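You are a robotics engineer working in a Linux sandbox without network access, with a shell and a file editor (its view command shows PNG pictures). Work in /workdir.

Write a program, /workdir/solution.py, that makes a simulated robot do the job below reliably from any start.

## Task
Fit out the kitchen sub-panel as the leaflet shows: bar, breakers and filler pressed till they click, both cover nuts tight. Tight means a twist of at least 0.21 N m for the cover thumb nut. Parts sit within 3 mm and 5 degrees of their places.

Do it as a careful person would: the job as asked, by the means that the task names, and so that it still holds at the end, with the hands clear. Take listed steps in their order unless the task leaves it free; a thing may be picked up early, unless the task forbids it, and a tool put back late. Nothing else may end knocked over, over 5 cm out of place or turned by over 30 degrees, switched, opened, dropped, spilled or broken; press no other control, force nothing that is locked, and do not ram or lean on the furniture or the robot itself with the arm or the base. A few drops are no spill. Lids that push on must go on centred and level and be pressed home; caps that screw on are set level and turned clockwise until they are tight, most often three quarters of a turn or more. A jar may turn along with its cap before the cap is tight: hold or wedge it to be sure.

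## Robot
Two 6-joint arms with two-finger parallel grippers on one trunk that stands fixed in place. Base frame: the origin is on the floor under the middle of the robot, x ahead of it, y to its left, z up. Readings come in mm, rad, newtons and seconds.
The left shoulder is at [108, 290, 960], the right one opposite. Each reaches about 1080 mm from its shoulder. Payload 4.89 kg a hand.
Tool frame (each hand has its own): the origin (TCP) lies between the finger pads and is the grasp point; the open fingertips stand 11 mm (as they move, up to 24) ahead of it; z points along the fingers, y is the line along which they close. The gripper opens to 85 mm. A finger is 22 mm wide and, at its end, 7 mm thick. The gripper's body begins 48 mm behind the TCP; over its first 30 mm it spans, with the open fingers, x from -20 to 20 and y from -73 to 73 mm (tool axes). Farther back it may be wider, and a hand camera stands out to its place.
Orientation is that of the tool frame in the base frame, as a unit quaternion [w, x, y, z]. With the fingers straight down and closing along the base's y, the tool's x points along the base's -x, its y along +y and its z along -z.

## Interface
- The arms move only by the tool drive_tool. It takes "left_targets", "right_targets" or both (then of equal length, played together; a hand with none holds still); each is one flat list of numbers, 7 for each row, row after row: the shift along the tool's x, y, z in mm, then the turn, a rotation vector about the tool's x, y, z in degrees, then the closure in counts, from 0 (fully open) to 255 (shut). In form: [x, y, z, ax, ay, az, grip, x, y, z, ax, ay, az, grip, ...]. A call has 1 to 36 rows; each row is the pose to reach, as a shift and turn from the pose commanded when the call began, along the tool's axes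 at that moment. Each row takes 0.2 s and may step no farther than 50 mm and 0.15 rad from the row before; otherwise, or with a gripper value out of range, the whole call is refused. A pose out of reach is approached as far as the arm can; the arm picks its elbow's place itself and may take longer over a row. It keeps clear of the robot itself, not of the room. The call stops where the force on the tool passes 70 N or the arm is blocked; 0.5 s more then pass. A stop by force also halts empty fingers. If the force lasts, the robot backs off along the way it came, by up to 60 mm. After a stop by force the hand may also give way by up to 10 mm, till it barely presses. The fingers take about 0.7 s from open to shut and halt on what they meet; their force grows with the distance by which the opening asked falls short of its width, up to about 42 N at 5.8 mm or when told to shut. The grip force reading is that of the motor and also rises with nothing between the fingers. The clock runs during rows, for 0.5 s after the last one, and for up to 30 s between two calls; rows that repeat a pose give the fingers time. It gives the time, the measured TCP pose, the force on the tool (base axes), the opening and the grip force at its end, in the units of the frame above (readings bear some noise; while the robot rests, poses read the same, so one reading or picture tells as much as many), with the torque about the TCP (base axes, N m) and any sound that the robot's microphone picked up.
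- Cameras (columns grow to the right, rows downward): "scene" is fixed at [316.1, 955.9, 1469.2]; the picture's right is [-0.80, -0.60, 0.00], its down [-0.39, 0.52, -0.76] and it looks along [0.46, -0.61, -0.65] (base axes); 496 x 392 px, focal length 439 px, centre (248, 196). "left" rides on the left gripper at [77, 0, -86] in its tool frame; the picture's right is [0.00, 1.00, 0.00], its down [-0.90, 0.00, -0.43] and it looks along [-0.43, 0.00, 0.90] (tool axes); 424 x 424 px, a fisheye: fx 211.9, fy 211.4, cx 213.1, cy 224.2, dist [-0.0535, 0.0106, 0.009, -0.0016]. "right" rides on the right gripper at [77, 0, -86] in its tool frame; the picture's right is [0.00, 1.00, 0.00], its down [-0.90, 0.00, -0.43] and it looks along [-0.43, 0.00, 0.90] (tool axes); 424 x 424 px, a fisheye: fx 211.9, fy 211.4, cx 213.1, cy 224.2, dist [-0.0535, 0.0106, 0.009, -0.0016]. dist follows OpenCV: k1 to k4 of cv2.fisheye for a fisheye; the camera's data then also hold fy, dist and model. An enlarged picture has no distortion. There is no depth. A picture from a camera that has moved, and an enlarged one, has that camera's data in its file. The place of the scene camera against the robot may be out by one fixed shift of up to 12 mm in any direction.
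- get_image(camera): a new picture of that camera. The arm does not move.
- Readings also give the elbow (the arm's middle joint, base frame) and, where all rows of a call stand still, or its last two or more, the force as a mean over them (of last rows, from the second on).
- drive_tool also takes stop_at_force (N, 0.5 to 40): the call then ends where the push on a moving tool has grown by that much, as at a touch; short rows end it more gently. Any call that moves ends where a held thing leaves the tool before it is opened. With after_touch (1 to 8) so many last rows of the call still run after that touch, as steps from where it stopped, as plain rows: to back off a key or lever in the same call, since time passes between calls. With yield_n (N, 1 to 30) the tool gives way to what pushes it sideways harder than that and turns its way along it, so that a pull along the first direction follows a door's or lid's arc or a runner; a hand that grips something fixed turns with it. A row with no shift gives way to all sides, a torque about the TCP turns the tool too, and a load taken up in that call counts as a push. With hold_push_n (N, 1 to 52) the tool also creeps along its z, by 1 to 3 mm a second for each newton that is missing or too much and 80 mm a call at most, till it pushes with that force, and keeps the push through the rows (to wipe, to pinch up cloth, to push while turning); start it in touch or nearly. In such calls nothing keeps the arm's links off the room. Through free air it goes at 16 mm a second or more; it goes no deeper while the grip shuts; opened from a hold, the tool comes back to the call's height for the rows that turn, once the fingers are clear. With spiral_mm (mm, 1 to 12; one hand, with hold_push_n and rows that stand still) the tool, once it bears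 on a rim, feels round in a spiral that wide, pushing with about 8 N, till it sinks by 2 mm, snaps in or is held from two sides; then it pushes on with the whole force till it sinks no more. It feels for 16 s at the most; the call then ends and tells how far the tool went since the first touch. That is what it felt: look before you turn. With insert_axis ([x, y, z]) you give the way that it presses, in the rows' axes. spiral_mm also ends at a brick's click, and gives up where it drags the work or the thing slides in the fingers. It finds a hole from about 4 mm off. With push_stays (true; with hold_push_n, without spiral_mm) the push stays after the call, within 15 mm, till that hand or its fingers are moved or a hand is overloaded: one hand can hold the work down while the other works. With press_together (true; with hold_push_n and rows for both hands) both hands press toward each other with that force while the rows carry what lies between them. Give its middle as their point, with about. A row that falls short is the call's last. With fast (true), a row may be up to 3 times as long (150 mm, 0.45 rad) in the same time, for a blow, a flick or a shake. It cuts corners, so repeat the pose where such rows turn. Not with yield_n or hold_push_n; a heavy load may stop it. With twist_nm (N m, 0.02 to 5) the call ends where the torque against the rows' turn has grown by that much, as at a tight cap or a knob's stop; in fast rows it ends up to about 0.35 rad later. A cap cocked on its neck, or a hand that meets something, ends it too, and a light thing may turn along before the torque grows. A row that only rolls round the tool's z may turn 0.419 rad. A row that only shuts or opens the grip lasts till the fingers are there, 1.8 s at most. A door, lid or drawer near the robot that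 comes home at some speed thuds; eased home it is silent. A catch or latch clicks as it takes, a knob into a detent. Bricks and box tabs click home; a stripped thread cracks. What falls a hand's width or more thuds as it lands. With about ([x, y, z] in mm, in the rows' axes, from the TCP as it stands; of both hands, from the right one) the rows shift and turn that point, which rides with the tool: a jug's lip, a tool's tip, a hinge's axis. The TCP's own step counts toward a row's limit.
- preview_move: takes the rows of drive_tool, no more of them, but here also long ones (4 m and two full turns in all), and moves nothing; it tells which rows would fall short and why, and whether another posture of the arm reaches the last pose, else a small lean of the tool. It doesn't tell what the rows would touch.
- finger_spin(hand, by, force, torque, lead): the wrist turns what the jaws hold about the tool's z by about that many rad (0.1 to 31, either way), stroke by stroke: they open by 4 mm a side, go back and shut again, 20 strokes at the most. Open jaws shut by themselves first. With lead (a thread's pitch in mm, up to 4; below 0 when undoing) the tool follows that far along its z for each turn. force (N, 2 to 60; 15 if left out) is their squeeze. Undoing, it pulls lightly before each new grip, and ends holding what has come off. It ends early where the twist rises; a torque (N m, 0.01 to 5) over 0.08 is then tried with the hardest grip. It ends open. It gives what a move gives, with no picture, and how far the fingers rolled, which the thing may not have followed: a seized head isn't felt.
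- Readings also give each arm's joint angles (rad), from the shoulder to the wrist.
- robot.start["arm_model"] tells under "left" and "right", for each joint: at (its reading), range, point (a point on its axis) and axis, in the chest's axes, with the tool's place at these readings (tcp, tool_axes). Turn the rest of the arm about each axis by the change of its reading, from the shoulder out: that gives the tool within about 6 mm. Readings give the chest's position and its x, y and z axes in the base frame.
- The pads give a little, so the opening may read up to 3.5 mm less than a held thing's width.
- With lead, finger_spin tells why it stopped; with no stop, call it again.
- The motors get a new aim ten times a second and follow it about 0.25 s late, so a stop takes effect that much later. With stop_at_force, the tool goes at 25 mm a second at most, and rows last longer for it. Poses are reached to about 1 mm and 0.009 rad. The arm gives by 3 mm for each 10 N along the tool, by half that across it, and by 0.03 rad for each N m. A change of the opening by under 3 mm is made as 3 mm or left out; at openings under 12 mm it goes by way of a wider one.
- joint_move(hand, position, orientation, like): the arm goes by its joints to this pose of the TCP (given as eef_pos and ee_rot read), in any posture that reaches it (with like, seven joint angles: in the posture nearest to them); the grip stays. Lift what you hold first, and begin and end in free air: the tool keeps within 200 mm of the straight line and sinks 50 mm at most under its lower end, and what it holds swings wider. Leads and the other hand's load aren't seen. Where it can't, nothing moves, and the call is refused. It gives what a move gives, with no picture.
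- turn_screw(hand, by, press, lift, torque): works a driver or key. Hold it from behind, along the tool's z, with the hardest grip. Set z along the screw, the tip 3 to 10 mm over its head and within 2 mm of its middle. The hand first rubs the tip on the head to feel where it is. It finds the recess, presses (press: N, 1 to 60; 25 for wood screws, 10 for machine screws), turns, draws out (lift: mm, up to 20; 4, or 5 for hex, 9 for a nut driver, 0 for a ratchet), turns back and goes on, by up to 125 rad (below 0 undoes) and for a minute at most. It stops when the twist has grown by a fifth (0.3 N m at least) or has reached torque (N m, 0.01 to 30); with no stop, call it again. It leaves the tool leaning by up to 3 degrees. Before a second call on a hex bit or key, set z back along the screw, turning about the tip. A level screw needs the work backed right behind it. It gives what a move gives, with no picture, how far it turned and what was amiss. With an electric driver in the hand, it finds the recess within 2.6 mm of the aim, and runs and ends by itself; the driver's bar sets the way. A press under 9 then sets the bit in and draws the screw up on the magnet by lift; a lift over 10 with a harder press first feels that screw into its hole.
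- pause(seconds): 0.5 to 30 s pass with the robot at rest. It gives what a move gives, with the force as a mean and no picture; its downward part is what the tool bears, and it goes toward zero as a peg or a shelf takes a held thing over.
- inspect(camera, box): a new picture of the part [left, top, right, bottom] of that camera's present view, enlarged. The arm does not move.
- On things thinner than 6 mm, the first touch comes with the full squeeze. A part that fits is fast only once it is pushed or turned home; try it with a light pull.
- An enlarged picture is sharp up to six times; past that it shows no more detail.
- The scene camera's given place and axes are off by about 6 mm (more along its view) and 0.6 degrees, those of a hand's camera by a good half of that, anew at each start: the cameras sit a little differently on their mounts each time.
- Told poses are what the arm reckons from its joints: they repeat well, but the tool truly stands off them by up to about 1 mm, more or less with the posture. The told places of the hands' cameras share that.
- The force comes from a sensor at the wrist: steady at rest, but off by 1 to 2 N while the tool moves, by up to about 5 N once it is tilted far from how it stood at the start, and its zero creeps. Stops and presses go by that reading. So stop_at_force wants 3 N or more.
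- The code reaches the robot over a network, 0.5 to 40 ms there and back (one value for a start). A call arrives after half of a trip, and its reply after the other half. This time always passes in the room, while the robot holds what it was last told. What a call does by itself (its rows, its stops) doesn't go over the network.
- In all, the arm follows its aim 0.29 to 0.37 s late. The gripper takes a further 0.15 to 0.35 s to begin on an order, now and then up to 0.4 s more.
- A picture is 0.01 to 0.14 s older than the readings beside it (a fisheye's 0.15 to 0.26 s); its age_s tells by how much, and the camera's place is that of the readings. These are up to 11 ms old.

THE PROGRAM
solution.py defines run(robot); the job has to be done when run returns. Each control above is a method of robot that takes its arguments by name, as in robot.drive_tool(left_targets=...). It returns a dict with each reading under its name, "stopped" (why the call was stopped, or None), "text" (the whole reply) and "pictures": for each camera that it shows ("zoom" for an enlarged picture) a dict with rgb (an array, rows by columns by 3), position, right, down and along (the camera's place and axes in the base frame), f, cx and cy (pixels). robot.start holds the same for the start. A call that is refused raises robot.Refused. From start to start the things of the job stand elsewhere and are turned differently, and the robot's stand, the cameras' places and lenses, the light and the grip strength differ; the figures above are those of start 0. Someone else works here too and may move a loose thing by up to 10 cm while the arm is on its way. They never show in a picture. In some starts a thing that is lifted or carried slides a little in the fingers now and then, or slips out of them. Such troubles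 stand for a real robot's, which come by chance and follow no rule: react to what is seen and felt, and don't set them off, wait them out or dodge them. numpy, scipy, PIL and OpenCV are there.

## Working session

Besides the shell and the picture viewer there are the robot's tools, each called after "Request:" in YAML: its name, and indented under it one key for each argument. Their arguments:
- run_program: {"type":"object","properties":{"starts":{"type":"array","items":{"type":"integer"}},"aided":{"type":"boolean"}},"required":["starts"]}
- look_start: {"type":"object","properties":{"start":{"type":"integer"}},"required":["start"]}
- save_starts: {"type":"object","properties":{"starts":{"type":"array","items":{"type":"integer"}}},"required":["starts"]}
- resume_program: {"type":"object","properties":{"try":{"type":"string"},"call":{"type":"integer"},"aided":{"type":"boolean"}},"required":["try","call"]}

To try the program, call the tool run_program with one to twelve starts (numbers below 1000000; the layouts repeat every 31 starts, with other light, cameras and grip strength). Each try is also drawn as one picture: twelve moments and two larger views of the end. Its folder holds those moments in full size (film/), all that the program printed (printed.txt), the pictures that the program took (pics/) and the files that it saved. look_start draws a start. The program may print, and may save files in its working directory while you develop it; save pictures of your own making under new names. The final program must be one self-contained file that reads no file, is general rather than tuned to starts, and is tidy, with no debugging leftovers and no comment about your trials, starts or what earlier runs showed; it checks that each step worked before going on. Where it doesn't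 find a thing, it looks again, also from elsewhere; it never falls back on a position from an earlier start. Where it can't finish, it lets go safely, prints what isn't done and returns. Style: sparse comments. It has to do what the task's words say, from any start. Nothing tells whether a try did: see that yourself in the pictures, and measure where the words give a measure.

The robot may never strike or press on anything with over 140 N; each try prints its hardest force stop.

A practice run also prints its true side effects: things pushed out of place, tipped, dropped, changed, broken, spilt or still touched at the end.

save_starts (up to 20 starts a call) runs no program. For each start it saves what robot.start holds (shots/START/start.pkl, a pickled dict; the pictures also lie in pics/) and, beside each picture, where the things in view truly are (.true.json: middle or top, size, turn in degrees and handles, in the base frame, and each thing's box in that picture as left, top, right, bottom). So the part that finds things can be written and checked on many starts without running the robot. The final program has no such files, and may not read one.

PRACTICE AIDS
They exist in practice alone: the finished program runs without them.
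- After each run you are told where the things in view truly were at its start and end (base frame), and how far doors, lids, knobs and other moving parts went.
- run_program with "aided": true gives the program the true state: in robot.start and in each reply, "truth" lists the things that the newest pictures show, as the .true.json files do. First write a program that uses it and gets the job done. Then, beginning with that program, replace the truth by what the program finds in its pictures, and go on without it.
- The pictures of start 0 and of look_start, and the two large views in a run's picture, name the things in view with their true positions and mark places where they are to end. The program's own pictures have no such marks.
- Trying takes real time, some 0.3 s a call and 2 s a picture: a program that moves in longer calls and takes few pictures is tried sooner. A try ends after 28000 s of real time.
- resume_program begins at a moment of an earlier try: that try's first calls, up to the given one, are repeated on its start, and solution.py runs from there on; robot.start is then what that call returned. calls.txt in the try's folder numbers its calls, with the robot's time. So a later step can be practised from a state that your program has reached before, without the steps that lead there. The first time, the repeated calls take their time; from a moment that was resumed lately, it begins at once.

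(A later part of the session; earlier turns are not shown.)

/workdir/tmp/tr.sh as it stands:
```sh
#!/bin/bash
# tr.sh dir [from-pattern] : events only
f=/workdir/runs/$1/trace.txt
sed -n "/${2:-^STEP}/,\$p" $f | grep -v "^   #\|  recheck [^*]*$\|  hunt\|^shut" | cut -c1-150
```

Request:
run_program:
  starts: [98,99,100,101,102,103,104,105,106,107,108,109]

```text
start 98: the program ran to its end; ended at 1917 s after 709 calls; force stops 0; side effects: none; picture: runs/029_start98/film.png
truly, at the start (base frame, mm): sub-panel box middle [846.0, 396.0, 791.0], turned -90.0 degrees; sub-panel cover middle [799.0, 689.0, 780.0], turned 0.0 degrees; forty amp breaker middle [796.0, 41.0, 788.0], turned -90.0 degrees; ground fault breaker middle [652.0, 256.0, 766.0], turned -95.0 degrees; twenty amp breaker middle [691.0, 76.0, 788.0], turned -90.0 degrees; fifteen amp breaker middle [796.0, 116.0, 788.0], turned -90.0 degrees; ground fault breaker middle [796.0, 196.0, 788.0], turned -90.0 degrees; twenty amp breaker middle [691.0, 133.0, 788.0], turned -90.0 degrees; twenty amp breaker middle [650.0, 23.0, 766.0], turned 62.0 degrees; fifteen amp breaker middle [901.0, 181.0, 788.0], turned -90.0 degrees; neutral bar middle [690.0, 440.0, 766.0], turned 62.0 degrees; cover thumb nut middle [644.0, 191.0, 762.0], turned 105.0 degrees; filler plate middle [681.0, 556.0, 769.0], turned -90.0 degrees; cover thumb nut middle [901.0, 41.0, 762.0], turned -90.0 degrees; folded orange t-shirt middle [804.0, -181.0, 774.0], turned -89.0 degrees; folded orange t-shirt middle [813.0, -179.0, 754.0], turned -91.0 degrees
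truly, at the end (base frame, mm): sub-panel box middle [846.0, 396.0, 791.0], turned -90.0 degrees; sub-panel cover middle [848.0, 396.0, 826.0], turned -90.0 degrees; forty amp breaker middle [814.0, 497.0, 801.0], turned -90.0 degrees; ground fault breaker middle [813.0, 383.0, 801.0], turned -90.0 degrees; twenty amp breaker middle [814.0, 434.0, 801.0], turned -90.0 degrees; fifteen amp breaker middle [814.0, 408.0, 801.0], turned -90.0 degrees; ground fault breaker middle [814.0, 459.0, 801.0], turned -90.0 degrees; twenty amp breaker middle [813.0, 332.0, 801.0], turned -90.0 degrees; twenty amp breaker middle [813.0, 307.0, 801.0], turned -90.0 degrees; fifteen amp breaker middle [813.0, 281.0, 801.0], turned -90.0 degrees; neutral bar middle [904.0, 396.0, 786.0], turned 90.0 degrees; cover thumb nut middle [892.0, 528.0, 823.0], turned 124.0 degrees; filler plate middle [815.0, 358.0, 821.0], turned 90.0 degrees; cover thumb nut middle [891.0, 264.0, 823.0], turned -44.0 degrees; panel layout board middle [889.0, 396.0, 755.0], turned -90.0 degrees; sub-panel leaflet middle [1052.0, 396.0, 887.0], turned -90.0 degrees
336 s: a part slipped out of the left hand
917 s: a part slipped out of the left hand

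start 99: the program ran to its end; ended at 2046 s after 757 calls; force stops 0; side effects: none; picture: runs/029_start99/film.png
truly, at the start (base frame, mm): sub-panel box middle [853.0, 371.0, 791.0], turned -89.0 degrees; sub-panel cover middle [800.0, 663.0, 780.0], turned 1.0 degrees; forty amp breaker middle [811.0, 15.0, 788.0], turned -89.0 degrees; ground fault breaker middle [703.0, 163.0, 788.0], turned -89.0 degrees; twenty amp breaker middle [639.0, 331.0, 766.0], turned 172.0 degrees; fifteen amp breaker middle [688.0, 213.0, 766.0], turned 125.0 degrees; ground fault breaker middle [808.0, 170.0, 788.0], turned -89.0 degrees; twenty amp breaker middle [704.0, 106.0, 788.0], turned -89.0 degrees; twenty amp breaker middle [706.0, -9.0, 788.0], turned -89.0 degrees; fifteen amp breaker middle [913.0, 158.0, 788.0], turned -89.0 degrees; neutral bar middle [704.0, 344.0, 765.0], turned 108.0 degrees; cover thumb nut middle [914.0, 83.0, 762.0], turned -89.0 degrees; filler plate middle [718.0, 503.0, 766.0], turned 165.0 degrees; cover thumb nut middle [635.0, 88.0, 762.0], turned 24.0 degrees; folded orange t-shirt middle [804.0, -231.0, 774.0], turned -89.0 degrees; folded orange t-shirt middle [813.0, -229.0, 754.0], turned -91.0 degrees
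truly, at the end (base frame, mm): sub-panel box middle [853.0, 371.0, 791.0], turned -89.0 degrees; sub-panel cover middle [854.0, 371.0, 826.0], turned -89.0 degrees; forty amp breaker middle [818.0, 472.0, 801.0], turned -89.0 degrees; ground fault breaker middle [821.0, 358.0, 801.0], turned -89.0 degrees; twenty amp breaker middle [822.0, 282.0, 801.0], turned -88.0 degrees; fifteen amp breaker middle [823.0, 256.0, 801.0], turned -89.0 degrees; ground fault breaker middle [819.0, 434.0, 801.0], turned -89.0 degrees; twenty amp breaker middle [822.0, 307.0, 801.0], turned -89.0 degrees; twenty amp breaker middle [819.0, 409.0, 801.0], turned -88.0 degrees; fifteen amp breaker middle [820.0, 384.0, 800.0], turned -89.0 degrees; neutral bar middle [911.0, 373.0, 786.0], turned -89.0 degrees; cover thumb nut middle [901.0, 241.0, 823.0], turned -89.0 degrees; filler plate middle [822.0, 333.0, 821.0], turned -89.0 degrees; cover thumb nut middle [895.0, 504.0, 823.0], turned -2.0 degrees; panel layout board middle [896.0, 372.0, 755.0], turned -89.0 degrees; sub-panel leaflet middle [1059.0, 376.0, 887.0], turned -89.0 degrees
907 s: the 20 breaker in slot 9 is not home
957 s: a part slipped out of the left hand
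1048 s: the 20 breaker in slot 9 is not home

start 100: the program ran to its end; ended at 1145 s after 334 calls; force stops 0; side effects: none; picture: runs/029_start100/film.png
truly, at the start (base frame, mm): sub-panel box middle [858.0, 357.0, 791.0], turned -91.0 degrees; sub-panel cover middle [816.0, 651.0, 780.0], turned -1.0 degrees; forty amp breaker middle [801.0, 3.0, 788.0], turned -91.0 degrees; ground fault breaker middle [657.0, 143.0, 766.0], turned 169.0 degrees; twenty amp breaker middle [697.0, 40.0, 788.0], turned -91.0 degrees; fifteen amp breaker middle [803.0, 78.0, 788.0], turned -91.0 degrees; ground fault breaker middle [804.0, 158.0, 788.0], turned -91.0 degrees; twenty amp breaker middle [633.0, 238.0, 766.0], turned -178.0 degrees; twenty amp breaker middle [696.0, -18.0, 788.0], turned -91.0 degrees; fifteen amp breaker middle [909.0, 141.0, 788.0], turned -91.0 degrees; neutral bar middle [687.0, 388.0, 768.0], turned -102.0 degrees; cover thumb nut middle [719.0, 200.0, 762.0], turned 143.0 degrees; filler plate middle [702.0, 489.0, 766.0], turned 132.0 degrees; cover thumb nut middle [906.0, 1.0, 762.0], turned -91.0 degrees; folded orange t-shirt middle [804.0, -231.0, 774.0], turned -89.0 degrees; folded orange t-shirt middle [813.0, -229.0, 754.0], turned -91.0 degrees
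truly, at the end (base frame, mm): sub-panel box middle [858.0, 357.0, 791.0], turned -91.0 degrees; sub-panel cover middle [858.0, 357.0, 826.0], turned -91.0 degrees; forty amp breaker middle [801.0, 3.0, 788.0], turned -91.0 degrees; ground fault breaker middle [657.0, 143.0, 766.0], turned 170.0 degrees; twenty amp breaker middle [697.0, 40.0, 788.0], turned -91.0 degrees; fifteen amp breaker middle [803.0, 78.0, 788.0], turned -91.0 degrees; ground fault breaker middle [804.0, 158.0, 788.0], turned -91.0 degrees; twenty amp breaker middle [633.0, 238.0, 766.0], turned -178.0 degrees; twenty amp breaker middle [696.0, -18.0, 788.0], turned -91.0 degrees; fifteen amp breaker middle [909.0, 141.0, 788.0], turned -91.0 degrees; neutral bar middle [687.0, 388.0, 768.0], turned -102.0 degrees; cover thumb nut middle [900.0, 225.0, 823.0], turned 99.0 degrees; filler plate middle [702.0, 489.0, 766.0], turned 136.0 degrees; cover thumb nut middle [905.0, 488.0, 823.0], turned -90.0 degrees; panel layout board middle [900.0, 356.0, 755.0], turned -91.0 degrees; sub-panel leaflet middle [1063.0, 353.0, 887.0], turned -91.0 degrees
296 s: a part slipped out of the left hand
437 s: a part slipped out of the left hand
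821 s: a part slipped out of the left hand
914 s: the nut was not found

start 101: the program ran to its end; ended at 1019 s after 323 calls; force stops 0; side effects: none; picture: runs/029_start101/film.png
truly, at the start (base frame, mm): sub-panel box middle [855.0, 354.0, 791.0], turned -90.0 degrees; sub-panel cover middle [806.0, 647.0, 780.0], turned 0.0 degrees; forty amp breaker middle [807.0, -1.0, 788.0], turned -90.0 degrees; ground fault breaker middle [688.0, 197.0, 766.0], turned -45.0 degrees; twenty amp breaker middle [627.0, 270.0, 766.0], turned -175.0 degrees; fifteen amp breaker middle [807.0, 74.0, 788.0], turned -90.0 degrees; ground fault breaker middle [806.0, 154.0, 788.0], turned -90.0 degrees; twenty amp breaker middle [702.0, 91.0, 788.0], turned -90.0 degrees; twenty amp breaker middle [702.0, -24.0, 788.0], turned -90.0 degrees; fifteen amp breaker middle [911.0, 140.0, 788.0], turned -90.0 degrees; neutral bar middle [700.0, 415.0, 765.0], turned 72.0 degrees; cover thumb nut middle [912.0, 65.0, 762.0], turned -90.0 degrees; filler plate middle [689.0, 513.0, 769.0], turned -90.0 degrees; cover thumb nut middle [912.0, 0.0, 762.0], turned -90.0 degrees; folded orange t-shirt middle [804.0, -231.0, 774.0], turned -89.0 degrees; folded orange t-shirt middle [813.0, -229.0, 754.0], turned -91.0 degrees
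truly, at the end (base frame, mm): sub-panel box middle [855.0, 354.0, 791.0], turned -90.0 degrees; sub-panel cover middle [855.0, 354.0, 826.0], turned -90.0 degrees; forty amp breaker middle [807.0, -1.0, 788.0], turned -90.0 degrees; ground fault breaker middle [688.0, 197.0, 766.0], turned -46.0 degrees; twenty amp breaker middle [627.0, 270.0, 766.0], turned -174.0 degrees; fifteen amp breaker middle [807.0, 74.0, 788.0], turned -90.0 degrees; ground fault breaker middle [806.0, 154.0, 788.0], turned -90.0 degrees; twenty amp breaker middle [702.0, 91.0, 788.0], turned -90.0 degrees; twenty amp breaker middle [702.0, -24.0, 788.0], turned -90.0 degrees; fifteen amp breaker middle [911.0, 140.0, 788.0], turned -90.0 degrees; neutral bar middle [700.0, 415.0, 765.0], turned 72.0 degrees; cover thumb nut middle [901.0, 223.0, 823.0], turned -79.0 degrees; filler plate middle [689.0, 513.0, 769.0], turned -90.0 degrees; cover thumb nut middle [899.0, 487.0, 823.0], turned -48.0 degrees; panel layout board middle [897.0, 355.0, 755.0], turned -90.0 degrees; sub-panel leaflet middle [1060.0, 356.0, 887.0], turned -90.0 degrees
367 s: a part slipped out of the left hand
368 s: a part slipped out of the left hand
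697 s: a part slipped out of the left hand
760 s: a part slipped out of the left hand

start 102: the program ran to its end; ended at 2519 s after 926 calls; force stops 0; side effects: none; picture: runs/029_start102/film.png
truly, at the start (base frame, mm): sub-panel box middle [846.0, 346.0, 791.0], turned -90.0 degrees; sub-panel cover middle [799.0, 639.0, 780.0], turned 0.0 degrees; forty amp breaker middle [795.0, -9.0, 788.0], turned -90.0 degrees; ground fault breaker middle [692.0, 166.0, 766.0], turned 108.0 degrees; twenty amp breaker middle [691.0, 26.0, 788.0], turned -90.0 degrees; fifteen amp breaker middle [796.0, 66.0, 788.0], turned -90.0 degrees; ground fault breaker middle [796.0, 146.0, 788.0], turned -90.0 degrees; twenty amp breaker middle [621.0, 96.0, 766.0], turned 174.0 degrees; twenty amp breaker middle [690.0, -32.0, 788.0], turned -90.0 degrees; fifteen amp breaker middle [901.0, 131.0, 788.0], turned -90.0 degrees; neutral bar middle [705.0, 409.0, 764.0], turned -107.0 degrees; cover thumb nut middle [634.0, 276.0, 762.0], turned -24.0 degrees; filler plate middle [681.0, 506.0, 769.0], turned -90.0 degrees; cover thumb nut middle [900.0, -9.0, 762.0], turned -90.0 degrees
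truly, at the end (base frame, mm): sub-panel box middle [831.0, 346.0, 791.0], turned -91.0 degrees; sub-panel cover middle [831.0, 346.0, 826.0], turned -91.0 degrees; forty amp breaker middle [800.0, 448.0, 801.0], turned -91.0 degrees; ground fault breaker middle [798.0, 334.0, 801.0], turned -90.0 degrees; twenty amp breaker middle [797.0, 283.0, 801.0], turned -91.0 degrees; fifteen amp breaker middle [796.0, 232.0, 801.0], turned -91.0 degrees; ground fault breaker middle [799.0, 410.0, 801.0], turned -91.0 degrees; twenty amp breaker middle [796.0, 258.0, 801.0], turned -91.0 degrees; twenty amp breaker middle [799.0, 385.0, 801.0], turned -91.0 degrees; fifteen amp breaker middle [798.0, 359.0, 801.0], turned -90.0 degrees; neutral bar middle [889.0, 345.0, 786.0], turned -91.0 degrees; cover thumb nut middle [879.0, 477.0, 823.0], turned -45.0 degrees; filler plate middle [797.0, 309.0, 821.0], turned -91.0 degrees; cover thumb nut middle [873.0, 213.0, 823.0], turned -73.0 degrees; panel layout board middle [888.0, 346.0, 755.0], turned -90.0 degrees; sub-panel leaflet middle [1051.0, 346.0, 887.0], turned -90.0 degrees
183 s: a part slipped out of the left hand
512 s: the fingers met something on their way
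665 s: a part slipped out of the left hand
856 s: a part slipped out of the left hand
1049 s: a part slipped out of the left hand
1130 s: the fingers did not close on the part
1451 s: a part slipped out of the left hand

start 103: the program ran to its end; ended at 2236 s after 844 calls; force stops 0; side effects: none; picture: runs/029_start103/film.png
truly, at the start (base frame, mm): sub-panel box middle [856.0, 355.0, 791.0], turned -91.0 degrees; sub-panel cover middle [814.0, 649.0, 780.0], turned -1.0 degrees; forty amp breaker middle [801.0, 1.0, 788.0], turned -91.0 degrees; ground fault breaker middle [716.0, 236.0, 766.0], turned -8.0 degrees; twenty amp breaker middle [696.0, 37.0, 788.0], turned -91.0 degrees; fifteen amp breaker middle [802.0, 76.0, 788.0], turned -91.0 degrees; ground fault breaker middle [803.0, 156.0, 788.0], turned -91.0 degrees; twenty amp breaker middle [697.0, 95.0, 788.0], turned -91.0 degrees; twenty amp breaker middle [695.0, -20.0, 788.0], turned -91.0 degrees; fifteen amp breaker middle [908.0, 139.0, 788.0], turned -91.0 degrees; neutral bar middle [679.0, 311.0, 768.0], turned 174.0 degrees; cover thumb nut middle [907.0, 64.0, 762.0], turned -91.0 degrees; filler plate middle [693.0, 492.0, 766.0], turned 170.0 degrees; cover thumb nut middle [1005.0, 92.0, 762.0], turned -32.0 degrees; folded orange t-shirt middle [804.0, -231.0, 774.0], turned -89.0 degrees; folded orange t-shirt middle [813.0, -229.0, 754.0], turned -91.0 degrees
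truly, at the end (base frame, mm): sub-panel box middle [856.0, 355.0, 791.0], turned -91.0 degrees; sub-panel cover middle [858.0, 356.0, 826.0], turned -91.0 degrees; forty amp breaker middle [825.0, 457.0, 801.0], turned -91.0 degrees; ground fault breaker middle [823.0, 343.0, 801.0], turned -91.0 degrees; twenty amp breaker middle [822.0, 267.0, 801.0], turned -91.0 degrees; fifteen amp breaker middle [824.0, 368.0, 801.0], turned -91.0 degrees; ground fault breaker middle [825.0, 419.0, 801.0], turned -91.0 degrees; twenty amp breaker middle [822.0, 292.0, 801.0], turned -91.0 degrees; twenty amp breaker middle [824.0, 394.0, 801.0], turned -91.0 degrees; fifteen amp breaker middle [822.0, 241.0, 801.0], turned -91.0 degrees; neutral bar middle [914.0, 354.0, 786.0], turned 89.0 degrees; cover thumb nut middle [904.0, 486.0, 823.0], turned -132.0 degrees; filler plate middle [824.0, 318.0, 821.0], turned -91.0 degrees; cover thumb nut middle [899.0, 222.0, 823.0], turned -24.0 degrees; panel layout board middle [899.0, 354.0, 755.0], turned -91.0 degrees; sub-panel leaflet middle [1062.0, 352.0, 887.0], turned -91.0 degrees
337 s: a part slipped out of the left hand
756 s: a part slipped out of the left hand
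875 s: a part slipped out of the left hand
945 s: a part slipped out of the left hand
1016 s: a part slipped out of the left hand
1148 s: a part slipped out of the left hand
1908 s: a part slipped out of the left hand

start 104: the program ran to its end; ended at 2062 s after 740 calls; force stops 0; side effects: none; picture: runs/029_start104/film.png
truly, at the start (base frame, mm): sub-panel box middle [850.0, 380.0, 791.0], turned -90.0 degrees; sub-panel cover middle [805.0, 673.0, 780.0], turned 0.0 degrees; forty amp breaker middle [798.0, 25.0, 788.0], turned -90.0 degrees; ground fault breaker middle [672.0, 197.0, 766.0], turned -74.0 degrees; twenty amp breaker middle [694.0, 53.0, 766.0], turned 100.0 degrees; fifteen amp breaker middle [799.0, 100.0, 788.0], turned -90.0 degrees; ground fault breaker middle [799.0, 180.0, 788.0], turned -90.0 degrees; twenty amp breaker middle [694.0, 118.0, 788.0], turned -90.0 degrees; twenty amp breaker middle [693.0, 3.0, 788.0], turned -90.0 degrees; fifteen amp breaker middle [904.0, 164.0, 788.0], turned -90.0 degrees; neutral bar middle [667.0, 375.0, 767.0], turned -136.0 degrees; cover thumb nut middle [904.0, 89.0, 762.0], turned -90.0 degrees; filler plate middle [649.0, 454.0, 766.0], turned 152.0 degrees; cover thumb nut middle [903.0, 24.0, 762.0], turned -90.0 degrees; folded orange t-shirt middle [804.0, -231.0, 774.0], turned -89.0 degrees; folded orange t-shirt middle [813.0, -229.0, 754.0], turned -91.0 degrees
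truly, at the end (base frame, mm): sub-panel box middle [850.0, 380.0, 791.0], turned -90.0 degrees; sub-panel cover middle [851.0, 380.0, 826.0], turned -90.0 degrees; forty amp breaker middle [818.0, 482.0, 801.0], turned -90.0 degrees; ground fault breaker middle [817.0, 367.0, 801.0], turned -90.0 degrees; twenty amp breaker middle [817.0, 291.0, 801.0], turned -91.0 degrees; fifteen amp breaker middle [817.0, 393.0, 801.0], turned -90.0 degrees; ground fault breaker middle [818.0, 444.0, 801.0], turned -90.0 degrees; twenty amp breaker middle [817.0, 317.0, 801.0], turned -90.0 degrees; twenty amp breaker middle [818.0, 418.0, 801.0], turned -90.0 degrees; fifteen amp breaker middle [817.0, 266.0, 801.0], turned -91.0 degrees; neutral bar middle [908.0, 380.0, 786.0], turned 90.0 degrees; cover thumb nut middle [896.0, 512.0, 823.0], turned -94.0 degrees; filler plate middle [818.0, 342.0, 821.0], turned -90.0 degrees; cover thumb nut middle [895.0, 248.0, 823.0], turned -80.0 degrees; panel layout board middle [893.0, 380.0, 755.0], turned -90.0 degrees; sub-panel leaflet middle [1056.0, 379.0, 887.0], turned -90.0 degrees
334 s: a part slipped out of the left hand
470 s: a part slipped out of the left hand
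780 s: a part slipped out of the left hand
915 s: a part slipped out of the left hand
1098 s: a part slipped out of the left hand

start 105: the program ran to its end; ended at 4190 s after 1777 calls; force stops 0; side effects: none; picture: runs/029_start105/film.png
truly, at the start (base frame, mm): sub-panel box middle [857.0, 357.0, 791.0], turned -89.0 degrees; sub-panel cover middle [805.0, 649.0, 780.0], turned 1.0 degrees; forty amp breaker middle [813.0, 1.0, 788.0], turned -89.0 degrees; ground fault breaker middle [665.0, 161.0, 766.0], turned 170.0 degrees; twenty amp breaker middle [707.0, 34.0, 788.0], turned -89.0 degrees; fifteen amp breaker middle [704.0, 102.0, 766.0], turned 127.0 degrees; ground fault breaker middle [810.0, 156.0, 788.0], turned -89.0 degrees; twenty amp breaker middle [712.0, 215.0, 766.0], turned -3.0 degrees; twenty amp breaker middle [708.0, -23.0, 788.0], turned -89.0 degrees; fifteen amp breaker middle [915.0, 143.0, 788.0], turned -89.0 degrees; neutral bar middle [673.0, 378.0, 767.0], turned 119.0 degrees; cover thumb nut middle [917.0, 68.0, 762.0], turned -89.0 degrees; filler plate middle [673.0, 500.0, 766.0], turned -111.0 degrees; cover thumb nut middle [918.0, 3.0, 762.0], turned -89.0 degrees; folded orange t-shirt middle [804.0, -231.0, 774.0], turned -89.0 degrees; folded orange t-shirt middle [813.0, -229.0, 754.0], turned -91.0 degrees
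truly, at the end (base frame, mm): sub-panel box middle [857.0, 357.0, 791.0], turned -89.0 degrees; sub-panel cover middle [858.0, 357.0, 826.0], turned -89.0 degrees; forty amp breaker middle [822.0, 458.0, 801.0], turned -89.0 degrees; ground fault breaker middle [824.0, 344.0, 801.0], turned -89.0 degrees; twenty amp breaker middle [825.0, 293.0, 801.0], turned -89.0 degrees; fifteen amp breaker middle [826.0, 242.0, 801.0], turned -89.0 degrees; ground fault breaker middle [823.0, 420.0, 801.0], turned -89.0 degrees; twenty amp breaker middle [826.0, 268.0, 801.0], turned -89.0 degrees; twenty amp breaker middle [823.0, 395.0, 801.0], turned -89.0 degrees; fifteen amp breaker middle [824.0, 369.0, 801.0], turned -89.0 degrees; neutral bar middle [915.0, 358.0, 786.0], turned -89.0 degrees; cover thumb nut middle [900.0, 490.0, 823.0], turned 152.0 degrees; filler plate middle [826.0, 318.0, 821.0], turned -89.0 degrees; cover thumb nut middle [904.0, 226.0, 829.0], turned -104.0 degrees
1055 s: a part slipped out of the left hand
1395 s: a part slipped out of the left hand
1738 s: a part slipped out of the left hand
2825 s: the nut was not found
3504 s: the nut was not found
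4190 s: the nut was not found
Not done: right thumb nut

start 106: the program ran to its end; ended at 2248 s after 878 calls; force stops 0; side effects: none; picture: runs/029_start106/film.png
truly, at the start (base frame, mm): sub-panel box middle [894.0, 359.0, 791.0], turned -90.0 degrees; sub-panel cover middle [847.0, 652.0, 780.0], turned 0.0 degrees; forty amp breaker middle [844.0, 4.0, 788.0], turned -90.0 degrees; ground fault breaker middle [738.0, 195.0, 766.0], turned 38.0 degrees; twenty amp breaker middle [739.0, 39.0, 788.0], turned -90.0 degrees; fifteen amp breaker middle [844.0, 79.0, 788.0], turned -90.0 degrees; ground fault breaker middle [844.0, 159.0, 788.0], turned -90.0 degrees; twenty amp breaker middle [712.0, 89.0, 766.0], turned -89.0 degrees; twenty amp breaker middle [739.0, -18.0, 788.0], turned -90.0 degrees; fifteen amp breaker middle [949.0, 144.0, 788.0], turned -90.0 degrees; neutral bar middle [754.0, 322.0, 760.0], turned -102.0 degrees; cover thumb nut middle [949.0, 69.0, 762.0], turned -90.0 degrees; filler plate middle [716.0, 467.0, 766.0], turned 144.0 degrees; cover thumb nut middle [949.0, 4.0, 762.0], turned -90.0 degrees; folded orange t-shirt middle [854.0, -231.0, 774.0], turned -89.0 degrees; folded orange t-shirt middle [863.0, -229.0, 754.0], turned -91.0 degrees
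truly, at the end (base frame, mm): sub-panel box middle [894.0, 359.0, 791.0], turned -90.0 degrees; sub-panel cover middle [894.0, 359.0, 826.0], turned -90.0 degrees; forty amp breaker middle [861.0, 461.0, 801.0], turned -90.0 degrees; ground fault breaker middle [861.0, 346.0, 801.0], turned -90.0 degrees; twenty amp breaker middle [861.0, 270.0, 801.0], turned -90.0 degrees; fifteen amp breaker middle [861.0, 372.0, 801.0], turned -90.0 degrees; ground fault breaker middle [861.0, 423.0, 801.0], turned -90.0 degrees; twenty amp breaker middle [861.0, 296.0, 801.0], turned -90.0 degrees; twenty amp breaker middle [861.0, 397.0, 801.0], turned -90.0 degrees; fifteen amp breaker middle [861.0, 245.0, 801.0], turned -90.0 degrees; neutral bar middle [952.0, 359.0, 786.0], turned -90.0 degrees; cover thumb nut middle [939.0, 227.0, 823.0], turned -110.0 degrees; filler plate middle [861.0, 321.0, 821.0], turned -90.0 degrees; cover thumb nut middle [939.0, 491.0, 823.0], turned -101.0 degrees; panel layout board middle [937.0, 359.0, 755.0], turned -90.0 degrees; sub-panel leaflet middle [1100.0, 359.0, 887.0], turned -90.0 degrees
208 s: a part slipped out of the right hand
475 s: a part slipped out of the left hand
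1394 s: a part slipped out of the left hand
1500 s: a part slipped out of the left hand
1578 s: a part slipped out of the left hand

start 107: the program ran to its end; ended at 2343 s after 889 calls; force stops 0; side effects: none; picture: runs/029_start107/film.png
truly, at the start (base frame, mm): sub-panel box middle [895.0, 346.0, 791.0], turned -90.0 degrees; sub-panel cover middle [849.0, 639.0, 780.0], turned 0.0 degrees; forty amp breaker middle [845.0, -9.0, 788.0], turned -90.0 degrees; ground fault breaker middle [752.0, 140.0, 766.0], turned -93.0 degrees; twenty amp breaker middle [745.0, 30.0, 766.0], turned -81.0 degrees; fifteen amp breaker middle [845.0, 66.0, 788.0], turned -90.0 degrees; ground fault breaker middle [766.0, 223.0, 766.0], turned 164.0 degrees; twenty amp breaker middle [740.0, 83.0, 788.0], turned -90.0 degrees; twenty amp breaker middle [740.0, -32.0, 788.0], turned -90.0 degrees; fifteen amp breaker middle [950.0, 131.0, 788.0], turned -90.0 degrees; neutral bar middle [691.0, 306.0, 760.0], turned -78.0 degrees; cover thumb nut middle [950.0, 56.0, 762.0], turned -90.0 degrees; filler plate middle [709.0, 480.0, 766.0], turned -113.0 degrees; cover thumb nut middle [674.0, 152.0, 762.0], turned 138.0 degrees
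truly, at the end (base frame, mm): sub-panel box middle [895.0, 346.0, 791.0], turned -90.0 degrees; sub-panel cover middle [896.0, 345.0, 826.0], turned -90.0 degrees; forty amp breaker middle [862.0, 448.0, 801.0], turned -90.0 degrees; ground fault breaker middle [862.0, 409.0, 801.0], turned -90.0 degrees; twenty amp breaker middle [862.0, 282.0, 801.0], turned -90.0 degrees; fifteen amp breaker middle [862.0, 359.0, 801.0], turned -90.0 degrees; ground fault breaker middle [862.0, 333.0, 801.0], turned -90.0 degrees; twenty amp breaker middle [862.0, 384.0, 801.0], turned -91.0 degrees; twenty amp breaker middle [862.0, 257.0, 801.0], turned -90.0 degrees; fifteen amp breaker middle [862.0, 232.0, 801.0], turned -90.0 degrees; neutral bar middle [953.0, 346.0, 786.0], turned -90.0 degrees; cover thumb nut middle [940.0, 214.0, 823.0], turned -76.0 degrees; filler plate middle [863.0, 307.0, 821.0], turned -90.0 degrees; cover thumb nut middle [940.0, 478.0, 823.0], turned 126.0 degrees; panel layout board middle [938.0, 346.0, 755.0], turned -90.0 degrees; sub-panel leaflet middle [1101.0, 346.0, 887.0], turned -90.0 degrees
185 s: a part slipped out of the left hand
526 s: a part slipped out of the left hand
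632 s: a part slipped out of the left hand
1002 s: a part slipped out of the left hand
1180 s: a part slipped out of the left hand
1680 s: a part slipped out of the left hand

start 108: the program ran to its end; ended at 2209 s after 791 calls; force stops 0; side effects: none; picture: runs/029_start108/film.png
truly, at the start (base frame, mm): sub-panel box middle [850.0, 360.0, 791.0], turned -91.0 degrees; sub-panel cover middle [810.0, 654.0, 780.0], turned -1.0 degrees; forty amp breaker middle [793.0, 6.0, 788.0], turned -91.0 degrees; ground fault breaker middle [694.0, 190.0, 766.0], turned -96.0 degrees; twenty amp breaker middle [687.0, 38.0, 766.0], turned 80.0 degrees; fifteen amp breaker middle [795.0, 81.0, 788.0], turned -91.0 degrees; ground fault breaker middle [796.0, 161.0, 788.0], turned -91.0 degrees; twenty amp breaker middle [690.0, 101.0, 788.0], turned -91.0 degrees; twenty amp breaker middle [688.0, -14.0, 788.0], turned -91.0 degrees; fifteen amp breaker middle [901.0, 144.0, 788.0], turned -91.0 degrees; neutral bar middle [695.0, 429.0, 760.0], turned -68.0 degrees; cover thumb nut middle [899.0, 69.0, 762.0], turned -91.0 degrees; filler plate middle [689.0, 524.0, 769.0], turned -91.0 degrees; cover thumb nut middle [898.0, 4.0, 762.0], turned -91.0 degrees; panel layout board middle [893.0, 359.0, 755.0], turned -91.0 degrees
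truly, at the end (base frame, mm): sub-panel box middle [851.0, 360.0, 791.0], turned -91.0 degrees; sub-panel cover middle [852.0, 360.0, 826.0], turned -91.0 degrees; forty amp breaker middle [820.0, 462.0, 801.0], turned -91.0 degrees; ground fault breaker middle [819.0, 424.0, 801.0], turned -91.0 degrees; twenty amp breaker middle [816.0, 272.0, 801.0], turned -91.0 degrees; fifteen amp breaker middle [815.0, 247.0, 801.0], turned -91.0 degrees; ground fault breaker middle [817.0, 348.0, 801.0], turned -91.0 degrees; twenty amp breaker middle [819.0, 399.0, 801.0], turned -91.0 degrees; twenty amp breaker middle [816.0, 297.0, 801.0], turned -91.0 degrees; fifteen amp breaker middle [818.0, 374.0, 801.0], turned -91.0 degrees; neutral bar middle [909.0, 359.0, 786.0], turned 89.0 degrees; cover thumb nut middle [899.0, 491.0, 823.0], turned -89.0 degrees; filler plate middle [818.0, 323.0, 821.0], turned -91.0 degrees; cover thumb nut middle [893.0, 227.0, 823.0], turned -56.0 degrees; panel layout board middle [893.0, 359.0, 755.0], turned -91.0 degrees; sub-panel leaflet middle [1056.0, 356.0, 887.0], turned -91.0 degrees
413 s: a part slipped out of the left hand
545 s: a part slipped out of the left hand
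1277 s: a part slipped out of the left hand

start 109: the program ran to its end; ended at 2243 s after 818 calls; force stops 0; side effects: none; picture: runs/029_start109/film.png
truly, at the start (base frame, mm): sub-panel box middle [846.0, 346.0, 791.0], turned -90.0 degrees; sub-panel cover middle [799.0, 639.0, 780.0], turned 0.0 degrees; forty amp breaker middle [795.0, -9.0, 788.0], turned -90.0 degrees; ground fault breaker middle [709.0, 215.0, 766.0], turned 2.0 degrees; twenty amp breaker middle [647.0, 20.0, 766.0], turned -61.0 degrees; fifteen amp breaker middle [796.0, 66.0, 788.0], turned -90.0 degrees; ground fault breaker middle [651.0, 165.0, 766.0], turned 174.0 degrees; twenty amp breaker middle [724.0, 86.0, 766.0], turned 172.0 degrees; twenty amp breaker middle [690.0, -32.0, 788.0], turned -90.0 degrees; fifteen amp breaker middle [901.0, 131.0, 788.0], turned -90.0 degrees; neutral bar middle [650.0, 366.0, 760.0], turned 93.0 degrees; cover thumb nut middle [901.0, 56.0, 762.0], turned -90.0 degrees; filler plate middle [703.0, 354.0, 766.0], turned -117.0 degrees; cover thumb nut middle [900.0, -9.0, 762.0], turned -90.0 degrees; folded orange t-shirt middle [804.0, -231.0, 774.0], turned -89.0 degrees; folded orange t-shirt middle [813.0, -229.0, 754.0], turned -91.0 degrees
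truly, at the end (base frame, mm): sub-panel box middle [846.0, 346.0, 791.0], turned -90.0 degrees; sub-panel cover middle [847.0, 345.0, 826.0], turned -90.0 degrees; forty amp breaker middle [813.0, 447.0, 801.0], turned -90.0 degrees; ground fault breaker middle [813.0, 409.0, 801.0], turned -90.0 degrees; twenty amp breaker middle [813.0, 282.0, 801.0], turned -90.0 degrees; fifteen amp breaker middle [813.0, 358.0, 801.0], turned -90.0 degrees; ground fault breaker middle [813.0, 333.0, 801.0], turned -90.0 degrees; twenty amp breaker middle [813.0, 257.0, 801.0], turned -90.0 degrees; twenty amp breaker middle [813.0, 384.0, 801.0], turned -90.0 degrees; fifteen amp breaker middle [813.0, 231.0, 801.0], turned -91.0 degrees; neutral bar middle [904.0, 345.0, 786.0], turned -90.0 degrees; cover thumb nut middle [891.0, 477.0, 823.0], turned -106.0 degrees; filler plate middle [814.0, 307.0, 821.0], turned 90.0 degrees; cover thumb nut middle [891.0, 213.0, 823.0], turned -78.0 degrees; sub-panel leaflet middle [1052.0, 346.0, 887.0], turned -90.0 degrees; panel layout board middle [888.0, 346.0, 755.0], turned -90.0 degrees
404 s: a part slipped out of the left hand
650 s: a part slipped out of the left hand
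722 s: a part slipped out of the left hand
991 s: the fingers did not close on the part
1539 s: a part slipped out of the left hand
```

```bash
cd /workdir; for s in 98 99; do echo == $s; tmp/tr.sh 029_start$s | grep "^STEP\|^ramp\|^landed\|^TROUBLE\|^seated\|^SLIDE" | sed 's/^landed \(\[[^]]*\]\).*for/ L \1/' | cut -c1-60 | sed 's/ breaker in slot/_/' | tr -s ' ' | tr '\n' ' ' | sed 's/STEP/\n/g' | cut -c1-420; echo; done
```

```text
== 98

 neutral bar  L [0.02 0.1 1.09] [-0. -0. -0.] seated bar 0.93 [ 0.22 -0.19 -0.59] [-0.01 -0.65 -0.02] 
 40_ 1 TROUBLE a part slipped out of the left hand ramp [-0.23 -0.07 6.48]  L [-1.01 0.72 3.09] [-0. -0. -0.] seated 40 0.85 [ 0.26 -0.02 0.21] [-0.25 -1.31 0.38] 
 GF_ 3  L [0.45 0.67 1.21] [-0. -0. -0.] seated GF 0.79 [1.26 0.23 0.39] [-0.32 -0.21 -0.47] 
 20_ 4 ramp [-0.91 0.09 6.99]  L [-1.1 0.01 6.09] [-0. -0. -0.] ramp [-0.92 -0.19 6.4 ]  L [-1.1 -0.38 5.7 ] [-0. -0. -0.] ramp [-0.32 -0.07 7.21]  L [-1.59 0.13 4.51] [ 0.3 -0. -0. ] ramp [-1.1 -0.07 6.01]  L [-1.69 0.43 0.91] [ 0.3 -0. -0. ] seated 20 0.82 [0.05 0.67 1.41] [ 0.08 -1.82 -0. ] 
 15_ 5 ramp [ 1.3 -0.3 4.61]  L [ 1.39 -0.18 1.21] [-0. -0. -0.] seated 15 0.74 [1.01 0.2 0.58] [0.01 1.45 0.2 ] 
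 GF_ 6 SLIDE GF 0.87 [-3.13 -0.01 4.36] 0.00 down [-0.71 0. 0.  L [ 0.2 -0.31 0.8 ] [-0. -0. -0.] seated GF 0.81 [-0.8 -1.33 0.17] [-0.65 0.75 -0.43] 
 20_ 8  L [ 0.36 -0.64 10.8 ] [-0. -0. -0.]  L [-0.06 1.14 1.01] [-0. 0.3 -0. ] seated 20 0.78 [-0.48 0.79 0.46] [-0.4 0.76 -0.18] 
 20_ 9 TROUBLE a part slipped out of the left hand ramp [ 0.28 -0.19 6.8 ]  L [-1.72 -0.6 -0.5 ] [-0. -0. -0.] seated 20 0.78 [ 0.3 -1.24 0.84] [-0.45 -1.43 -0.34] 
 15_ 10  L [0.55 0.28 1. ] [-0. -0. -0.] seated 15 0.76 [0.15 1.08 0.64] [ 0.27 1.29 -0.13] 
 cover  L [0.08 0.16 0.01] [-0. -0. -0.] seated cover 0.86 [1.51 0.43 0.14] [-0.06 -0.26 -0.06] 
 filler plate SLIDE filler 0.86 [ 0.16 -0.01 2.27] 0.00 down [ 0. -0. 1.  L [-0.04 0.35 9.54] [-0. -0. -0.]  L [ 0.84 -0.46 9.74] [ 0.3 -0.3 -0. ]  L [-1.24 -0.45 8.84] [-0.3 -0.3 -0. ]  L [-0.19 -0.49 9.44] [-0.3 -0.3 -0. ]  L [0.35 0.67 9.64] [ 0.6 0.6 -0. ] ramp [-1.75 0.08 6.94]  L [-1.82 0.64 1.84] [-0.6 0.3 -0. ] seated filler 0.84 [-0.7 0.72 -0.24] [ 1.78 -0.34 0.19] 
 left thumb nut  L [ 0.03 -0.81 10.9 ] [-0. -0. -0.]  L [ 0.14 0.33 12.51] [-0. 0.6 -0. ]  L [-0.12 -2.28 5.3 ] [-0. -2.1 -0. ] seated nut 0.86 [ 0.42 0.2 -0.19] [ 0.41 -0.11 -94.3 ] 
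 right thumb nut  L [0.1 0.03 5.5 ] [-0. -0. -0.] seated nut 0.83 [ 1. 0.12 -0.35] [-0.02 -0.85 -6.89] 

== 99

 neutral bar  L [-0.52 -0.12 0.48] [-0. -0. -0.] seated bar 0.87 [-0.87 -0.18 -0.7 ] [ 0.01 -0.88 0. ] 
 40_ 1  L [1.17 0.09 1.03] [-0. -0. -0.] seated 40 0.85 [1.48 0.34 0.13] [ 0.25 -0.1 0.18] 
 GF_ 3 ramp [-0.1 0.21 4.69]  L [-0.3 -0.19 0.79] [-0. -0. -0.] seated GF 0.79 [0.53 0.25 0.58] [ 0.12 -1.63 0.08] 
 20_ 4 ramp [ 0.48 -0.07 5.6 ]  L [0.87 0.03 0.9 ] [-0. -0. -0.] seated 20 0.76 [ 0.93 -0.19 -0.05] [-0.2 0.77 0.38] 
 15_ 5  L [-1.13 0.26 0.78] [-0. -0. -0.] seated 15 0.78 [-2.44 0.51 -0.16] [-0.34 0.82 -0.02] 
 GF_ 6  L [ 0.23 -1.49 0.59] [-0. -0. -0.] seated GF 0.80 [-0.51 1.19 0.27] [ 2.15 0.73 -0.2 ] 
 20_ 8  L [ 0.67 -0.42 10.39] [-0. -0. -0.]  L [-0.02 0.1 10.49] [-0.3 -0. -0. ]  L [-0.63 -0.79 10.29] [-0.6 -0.3 -0. ]  L [-0.61 0.51 10.39] [-0.6 0.6 -0. ]  L [ 0.99 0.38 10.39] [ 0.6 0.6 -0. ]  L [0.42 1.98 1.1 ] [ 0.3 0.9 -0. ] seated 20 0.83 [-0.6 2.26 0.09] [0.41 0.9 0.14] 
 20_ 9  L [ 0.72 -0.09 10.6 ] [-0. -0. -0.] ramp [-1.27 0.25 6.19]  L [-1.96 -0.04 5.5 ] [-0.3 -0. -0. ] ramp [-1.06 -0.06 6.89]  L [-2.06 0.36 4.79] [-0.3 -0. -0. ] ramp [-1.26 0.45 6.4 ]  L [-2.67 -0.03 -0.2 ] [-0.3 -0. -0. ] seated 20 0.79 [-3.15 0.19 0.09] [0.19 0.4 0.08] TROUBLE the 20_ 9 is not home TROUBLE a part slipped out of the left hand ramp [ 1.78 -0.23 6.41]  L [ 1.9 -0.14 1.21] [-0. -0. -0.] seated 20 
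 15_ 10 SLIDE 15 0.75 [-3.28 0. -3.49] 4.90 down [-0.7 0. 0.  L [ 0.19 -0.06 0.7 ] [-0. -0. -0.] seated 15 0.75 [-0.57 0.6 0.16] [0.5 0.9 0.31] 
 cover  L [0.84 0.01 0.74] [-0. -0. -0.] seated cover 0.85 [0.92 0.27 0.81] [-0.11 0.16 -0.24] 
 filler plate  L [ 0.59 -0.32 1.4 ] [-0. -0. -0.] seated filler 0.81 [1.98 0.24 0.07] [ 0.48 -0.49 0.5 ] 
 left thumb nut  L [0.78 0.65 5.6 ] [-0. -0. -0.] seated nut 0.80 [ 0.44 0.16 -1.1 ] [ 0.3 -0.32 -56.92] 
 right thumb nut  L [-0.25 -0.03 5.4 ] [-0. -0. -0.] seated nut 0.75 [ 0.74 -0. -1.17] [ -0.14 -0.62 -29.05] 
```

```bash
cd /workdir; sed -n '/STEP right thumb/,$p' runs/029_start105/trace.txt | grep -A45 "^DROP" | head -60 | cut -c1-170; echo ======; sed -n '/STEP right thumb/,$p' runs/029_start100/trace.txt | grep -v "^   #" | cut -c1-150 | head -70
```

```text
DROP right thumb nut 3 24 {'stop_at_force': 5}
   #702 drive l13 t1738 {'stop_at_force': 5} [904.8, 225.1, 861.1] F [-2.2, 0.1, 5.0] w 0.00 42.60 STOP sim: the held thing left the tool 
TROUBLE a part slipped out of the left hand
   #703 drive l4 t1740  [904.8, 225.2, 865.4] F [0.4, 0.6, -0.8] w 0.00 42.50  
   #704 drive l1 t1741  [905.6, 226.0, 865.3] F [0.2, 0.2, -0.9] w 30.00 0.00  
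   #705 drive l7 t1743  [905.5, 225.4, 922.6] F [-0.2, 0.5, -0.7] w 30.00 0.10  
   #706 drive l12 t1746  [933.1, 486.6, 926.0] F [1.5, -0.8, -2.0] w 30.00 0.10  
   #708 drive l12 t1750  [899.7, 593.2, 878.2] F [0.2, 0.1, 0.8] w 30.00 0.00  
   #710 drive l10 t1752  [887.2, 311.2, 895.4] F [0.0, 0.1, 0.6] w 30.00 0.10  
   #712 drive l16 t1756  [906.8, 230.3, 931.0] F [1.0, 0.7, -1.6] w 30.00 0.10  
  box [ 0.87  0.75 -0.  ] 0.10 0.81
   #714 drive l12 t1760  [876.9, 279.5, 995.6] F [1.0, 0.5, -0.1] w 30.00 0.10  
   #716 drive l21 t1764  [863.1, 168.3, 993.1] F [1.7, 0.7, -2.5] w 30.00 0.10  
   #718 drive l10 t1767  [911.7, 352.5, 964.8] F [0.1, -0.3, 0.3] w 30.00 0.00  
  hunt [904. 225. 827.]
  hunt [877. 321. 828.] nut 0.69 -13.11
  hunt [850. 318. 830.]
  hunt [799. 241. 829.]
  hunt [921. 312. 827.]
  hunt [798. 270. 828.]
  hunt [953. 272. 825.]
  hunt [862. 259. 825.]
  hunt [798. 278. 826.]
  hunt [951. 296. 826.]
  hunt [855. 270. 826.]
  hunt [954. 249. 825.]
   #720 drive l9 t1780  [879.0, 284.4, 950.8] F [0.3, -0.1, 0.8] w 30.00 0.20  
   #722 drive l18 t1784  [808.4, 198.2, 995.9] F [0.8, 0.9, -0.2] w 30.00 0.20  
   #724 drive l16 t1788  [835.8, 101.8, 1000.2] F [1.0, 0.3, -1.7] w 30.00 0.00  
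   #726 drive l8 t1790  [865.7, 252.6, 995.9] F [0.9, 0.0, -2.1] w 30.00 0.10  
   #728 drive l20 t1795  [861.3, 358.1, 996.1] F [-0.1, -0.3, -1.1] w 30.00 0.00  
   #730 drive l28 t1802  [805.4, 358.2, 995.7] F [0.6, -0.2, -0.3] w 30.00 0.00  
   #732 drive l22 t1807  [934.7, 283.1, 953.8] F [-0.6, 0.2, 0.8] w 30.00 0.00  
   #734 drive l7 t1809  [936.3, 192.4, 996.2] F [0.3, 0.5, -1.2] w 30.00 0.20  
   #736 drive l22 t1814  [933.2, 146.5, 1000.0] F [0.8, 0.7, -1.0] w 30.00 0.00  
   #738 drive l22 t1819  [932.2, 248.8, 992.7] F [0.9, -0.3, -2.1] w 30.00 0.00  
   #740 drive l22 t1824  [930.7, 306.0, 999.9] F [0.6, 0.0, -1.2] w 30.00 0.00  
   #742 drive l23 t1830  [931.7, 443.3, 953.7] F [0.1, -0.1, 0.6] w 30.00 0.00  
  hunt [905. 225. 826.]
  hunt [856. 341. 828.]
  hunt [872. 330. 828.]
  hunt [810. 328. 831.]
  hunt [795. 245. 825.]
  hunt [794. 264. 825.] nut 0.67 -13.76
  hunt [923. 383. 828.]
  hunt [886. 347. 828.]
======
STEP right thumb nut
  recheck nut 0.84 0.33 9.90 *
MOVE nut [-151.46  -84.49   11.58] tilt 30.76 w 26.80 34 slope 17.27  [-100.  380.    8.] 0.00
  hover 0.92 1.08 0.14
shut 28.10 26.80
  sight nut 0.51 [-0.83 -0.01  1.79]
  watch 0.31
SLIDE nut 0.70 [ 2.92  0.03 -2.55] 0.00 down [-0.26 -0.    0.96]
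  recheck nut 0.83 0.89 1.08 *
MOVE nut [-101.05  379.96    8.  ] tilt 0.00 w 26.80 40 slope 0.00 
  hover 0.87 0.39 0.07
shut 28.10 26.80
  sight nut 0.89 [ 1.23  0.07 -1.47]
DROP right thumb nut 18 22 {}
TROUBLE a part slipped out of the left hand
  box [ 0.25  0.03 -0.  ] 0.07 0.84
  recheck 15 0.80 0.89 0.38 
  recheck GF 0.84 0.97 0.21 
  hunt [901. 224. 827.]
  hunt [822. 175. 815.] nut 0.66 -15.90
  hunt [885. 153. 792.]
  hunt [853. 192. 830.]
  hunt [881. 319. 828.]
  hunt [804. 262. 797.]
  hunt [836. 313. 815.] nut 0.65 13.29
  hunt [811. 245. 806.] nut 0.67 -1.32
  hunt [804. 302. 790.]
  hunt [808. 183. 816.]
  hunt [901. 224. 827.]
  hunt [815. 288. 808.]
found nut [ -50.81 -106.38   51.55] 97.06
  recheck nut 0.49 0.54 2.00 *
  recheck GF 0.84 0.60 0.70 
  recheck GF 0.86 0.79 0.94 
  hunt [899. 224. 827.] nut 0.81 -6.69
  hunt [785. 169. 810.]
  hunt [880. 151. 807.]
  hunt [822. 169. 811.]
  hunt [878. 323. 828.]
  hunt [833. 245. 804.]
  hunt [804. 260. 796.]
  hunt [806. 245. 800.]
  hunt [839. 292. 803.]
  hunt [834. 262. 804.]
  hunt [806. 300. 798.]
  hunt [839. 312. 802.]
found nut [  44.89 -132.14   75.35] 0.80
TROUBLE the nut was not found
  box [ 0.07  0.23 -0.  ] 0.05 0.85
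twist 0.09 0.05 -0.15 0.18 0.25 0.55 26.00
seated nut 0.77 [0.4  0.21 0.36] [   1.65   -0.24 -115.73]
```

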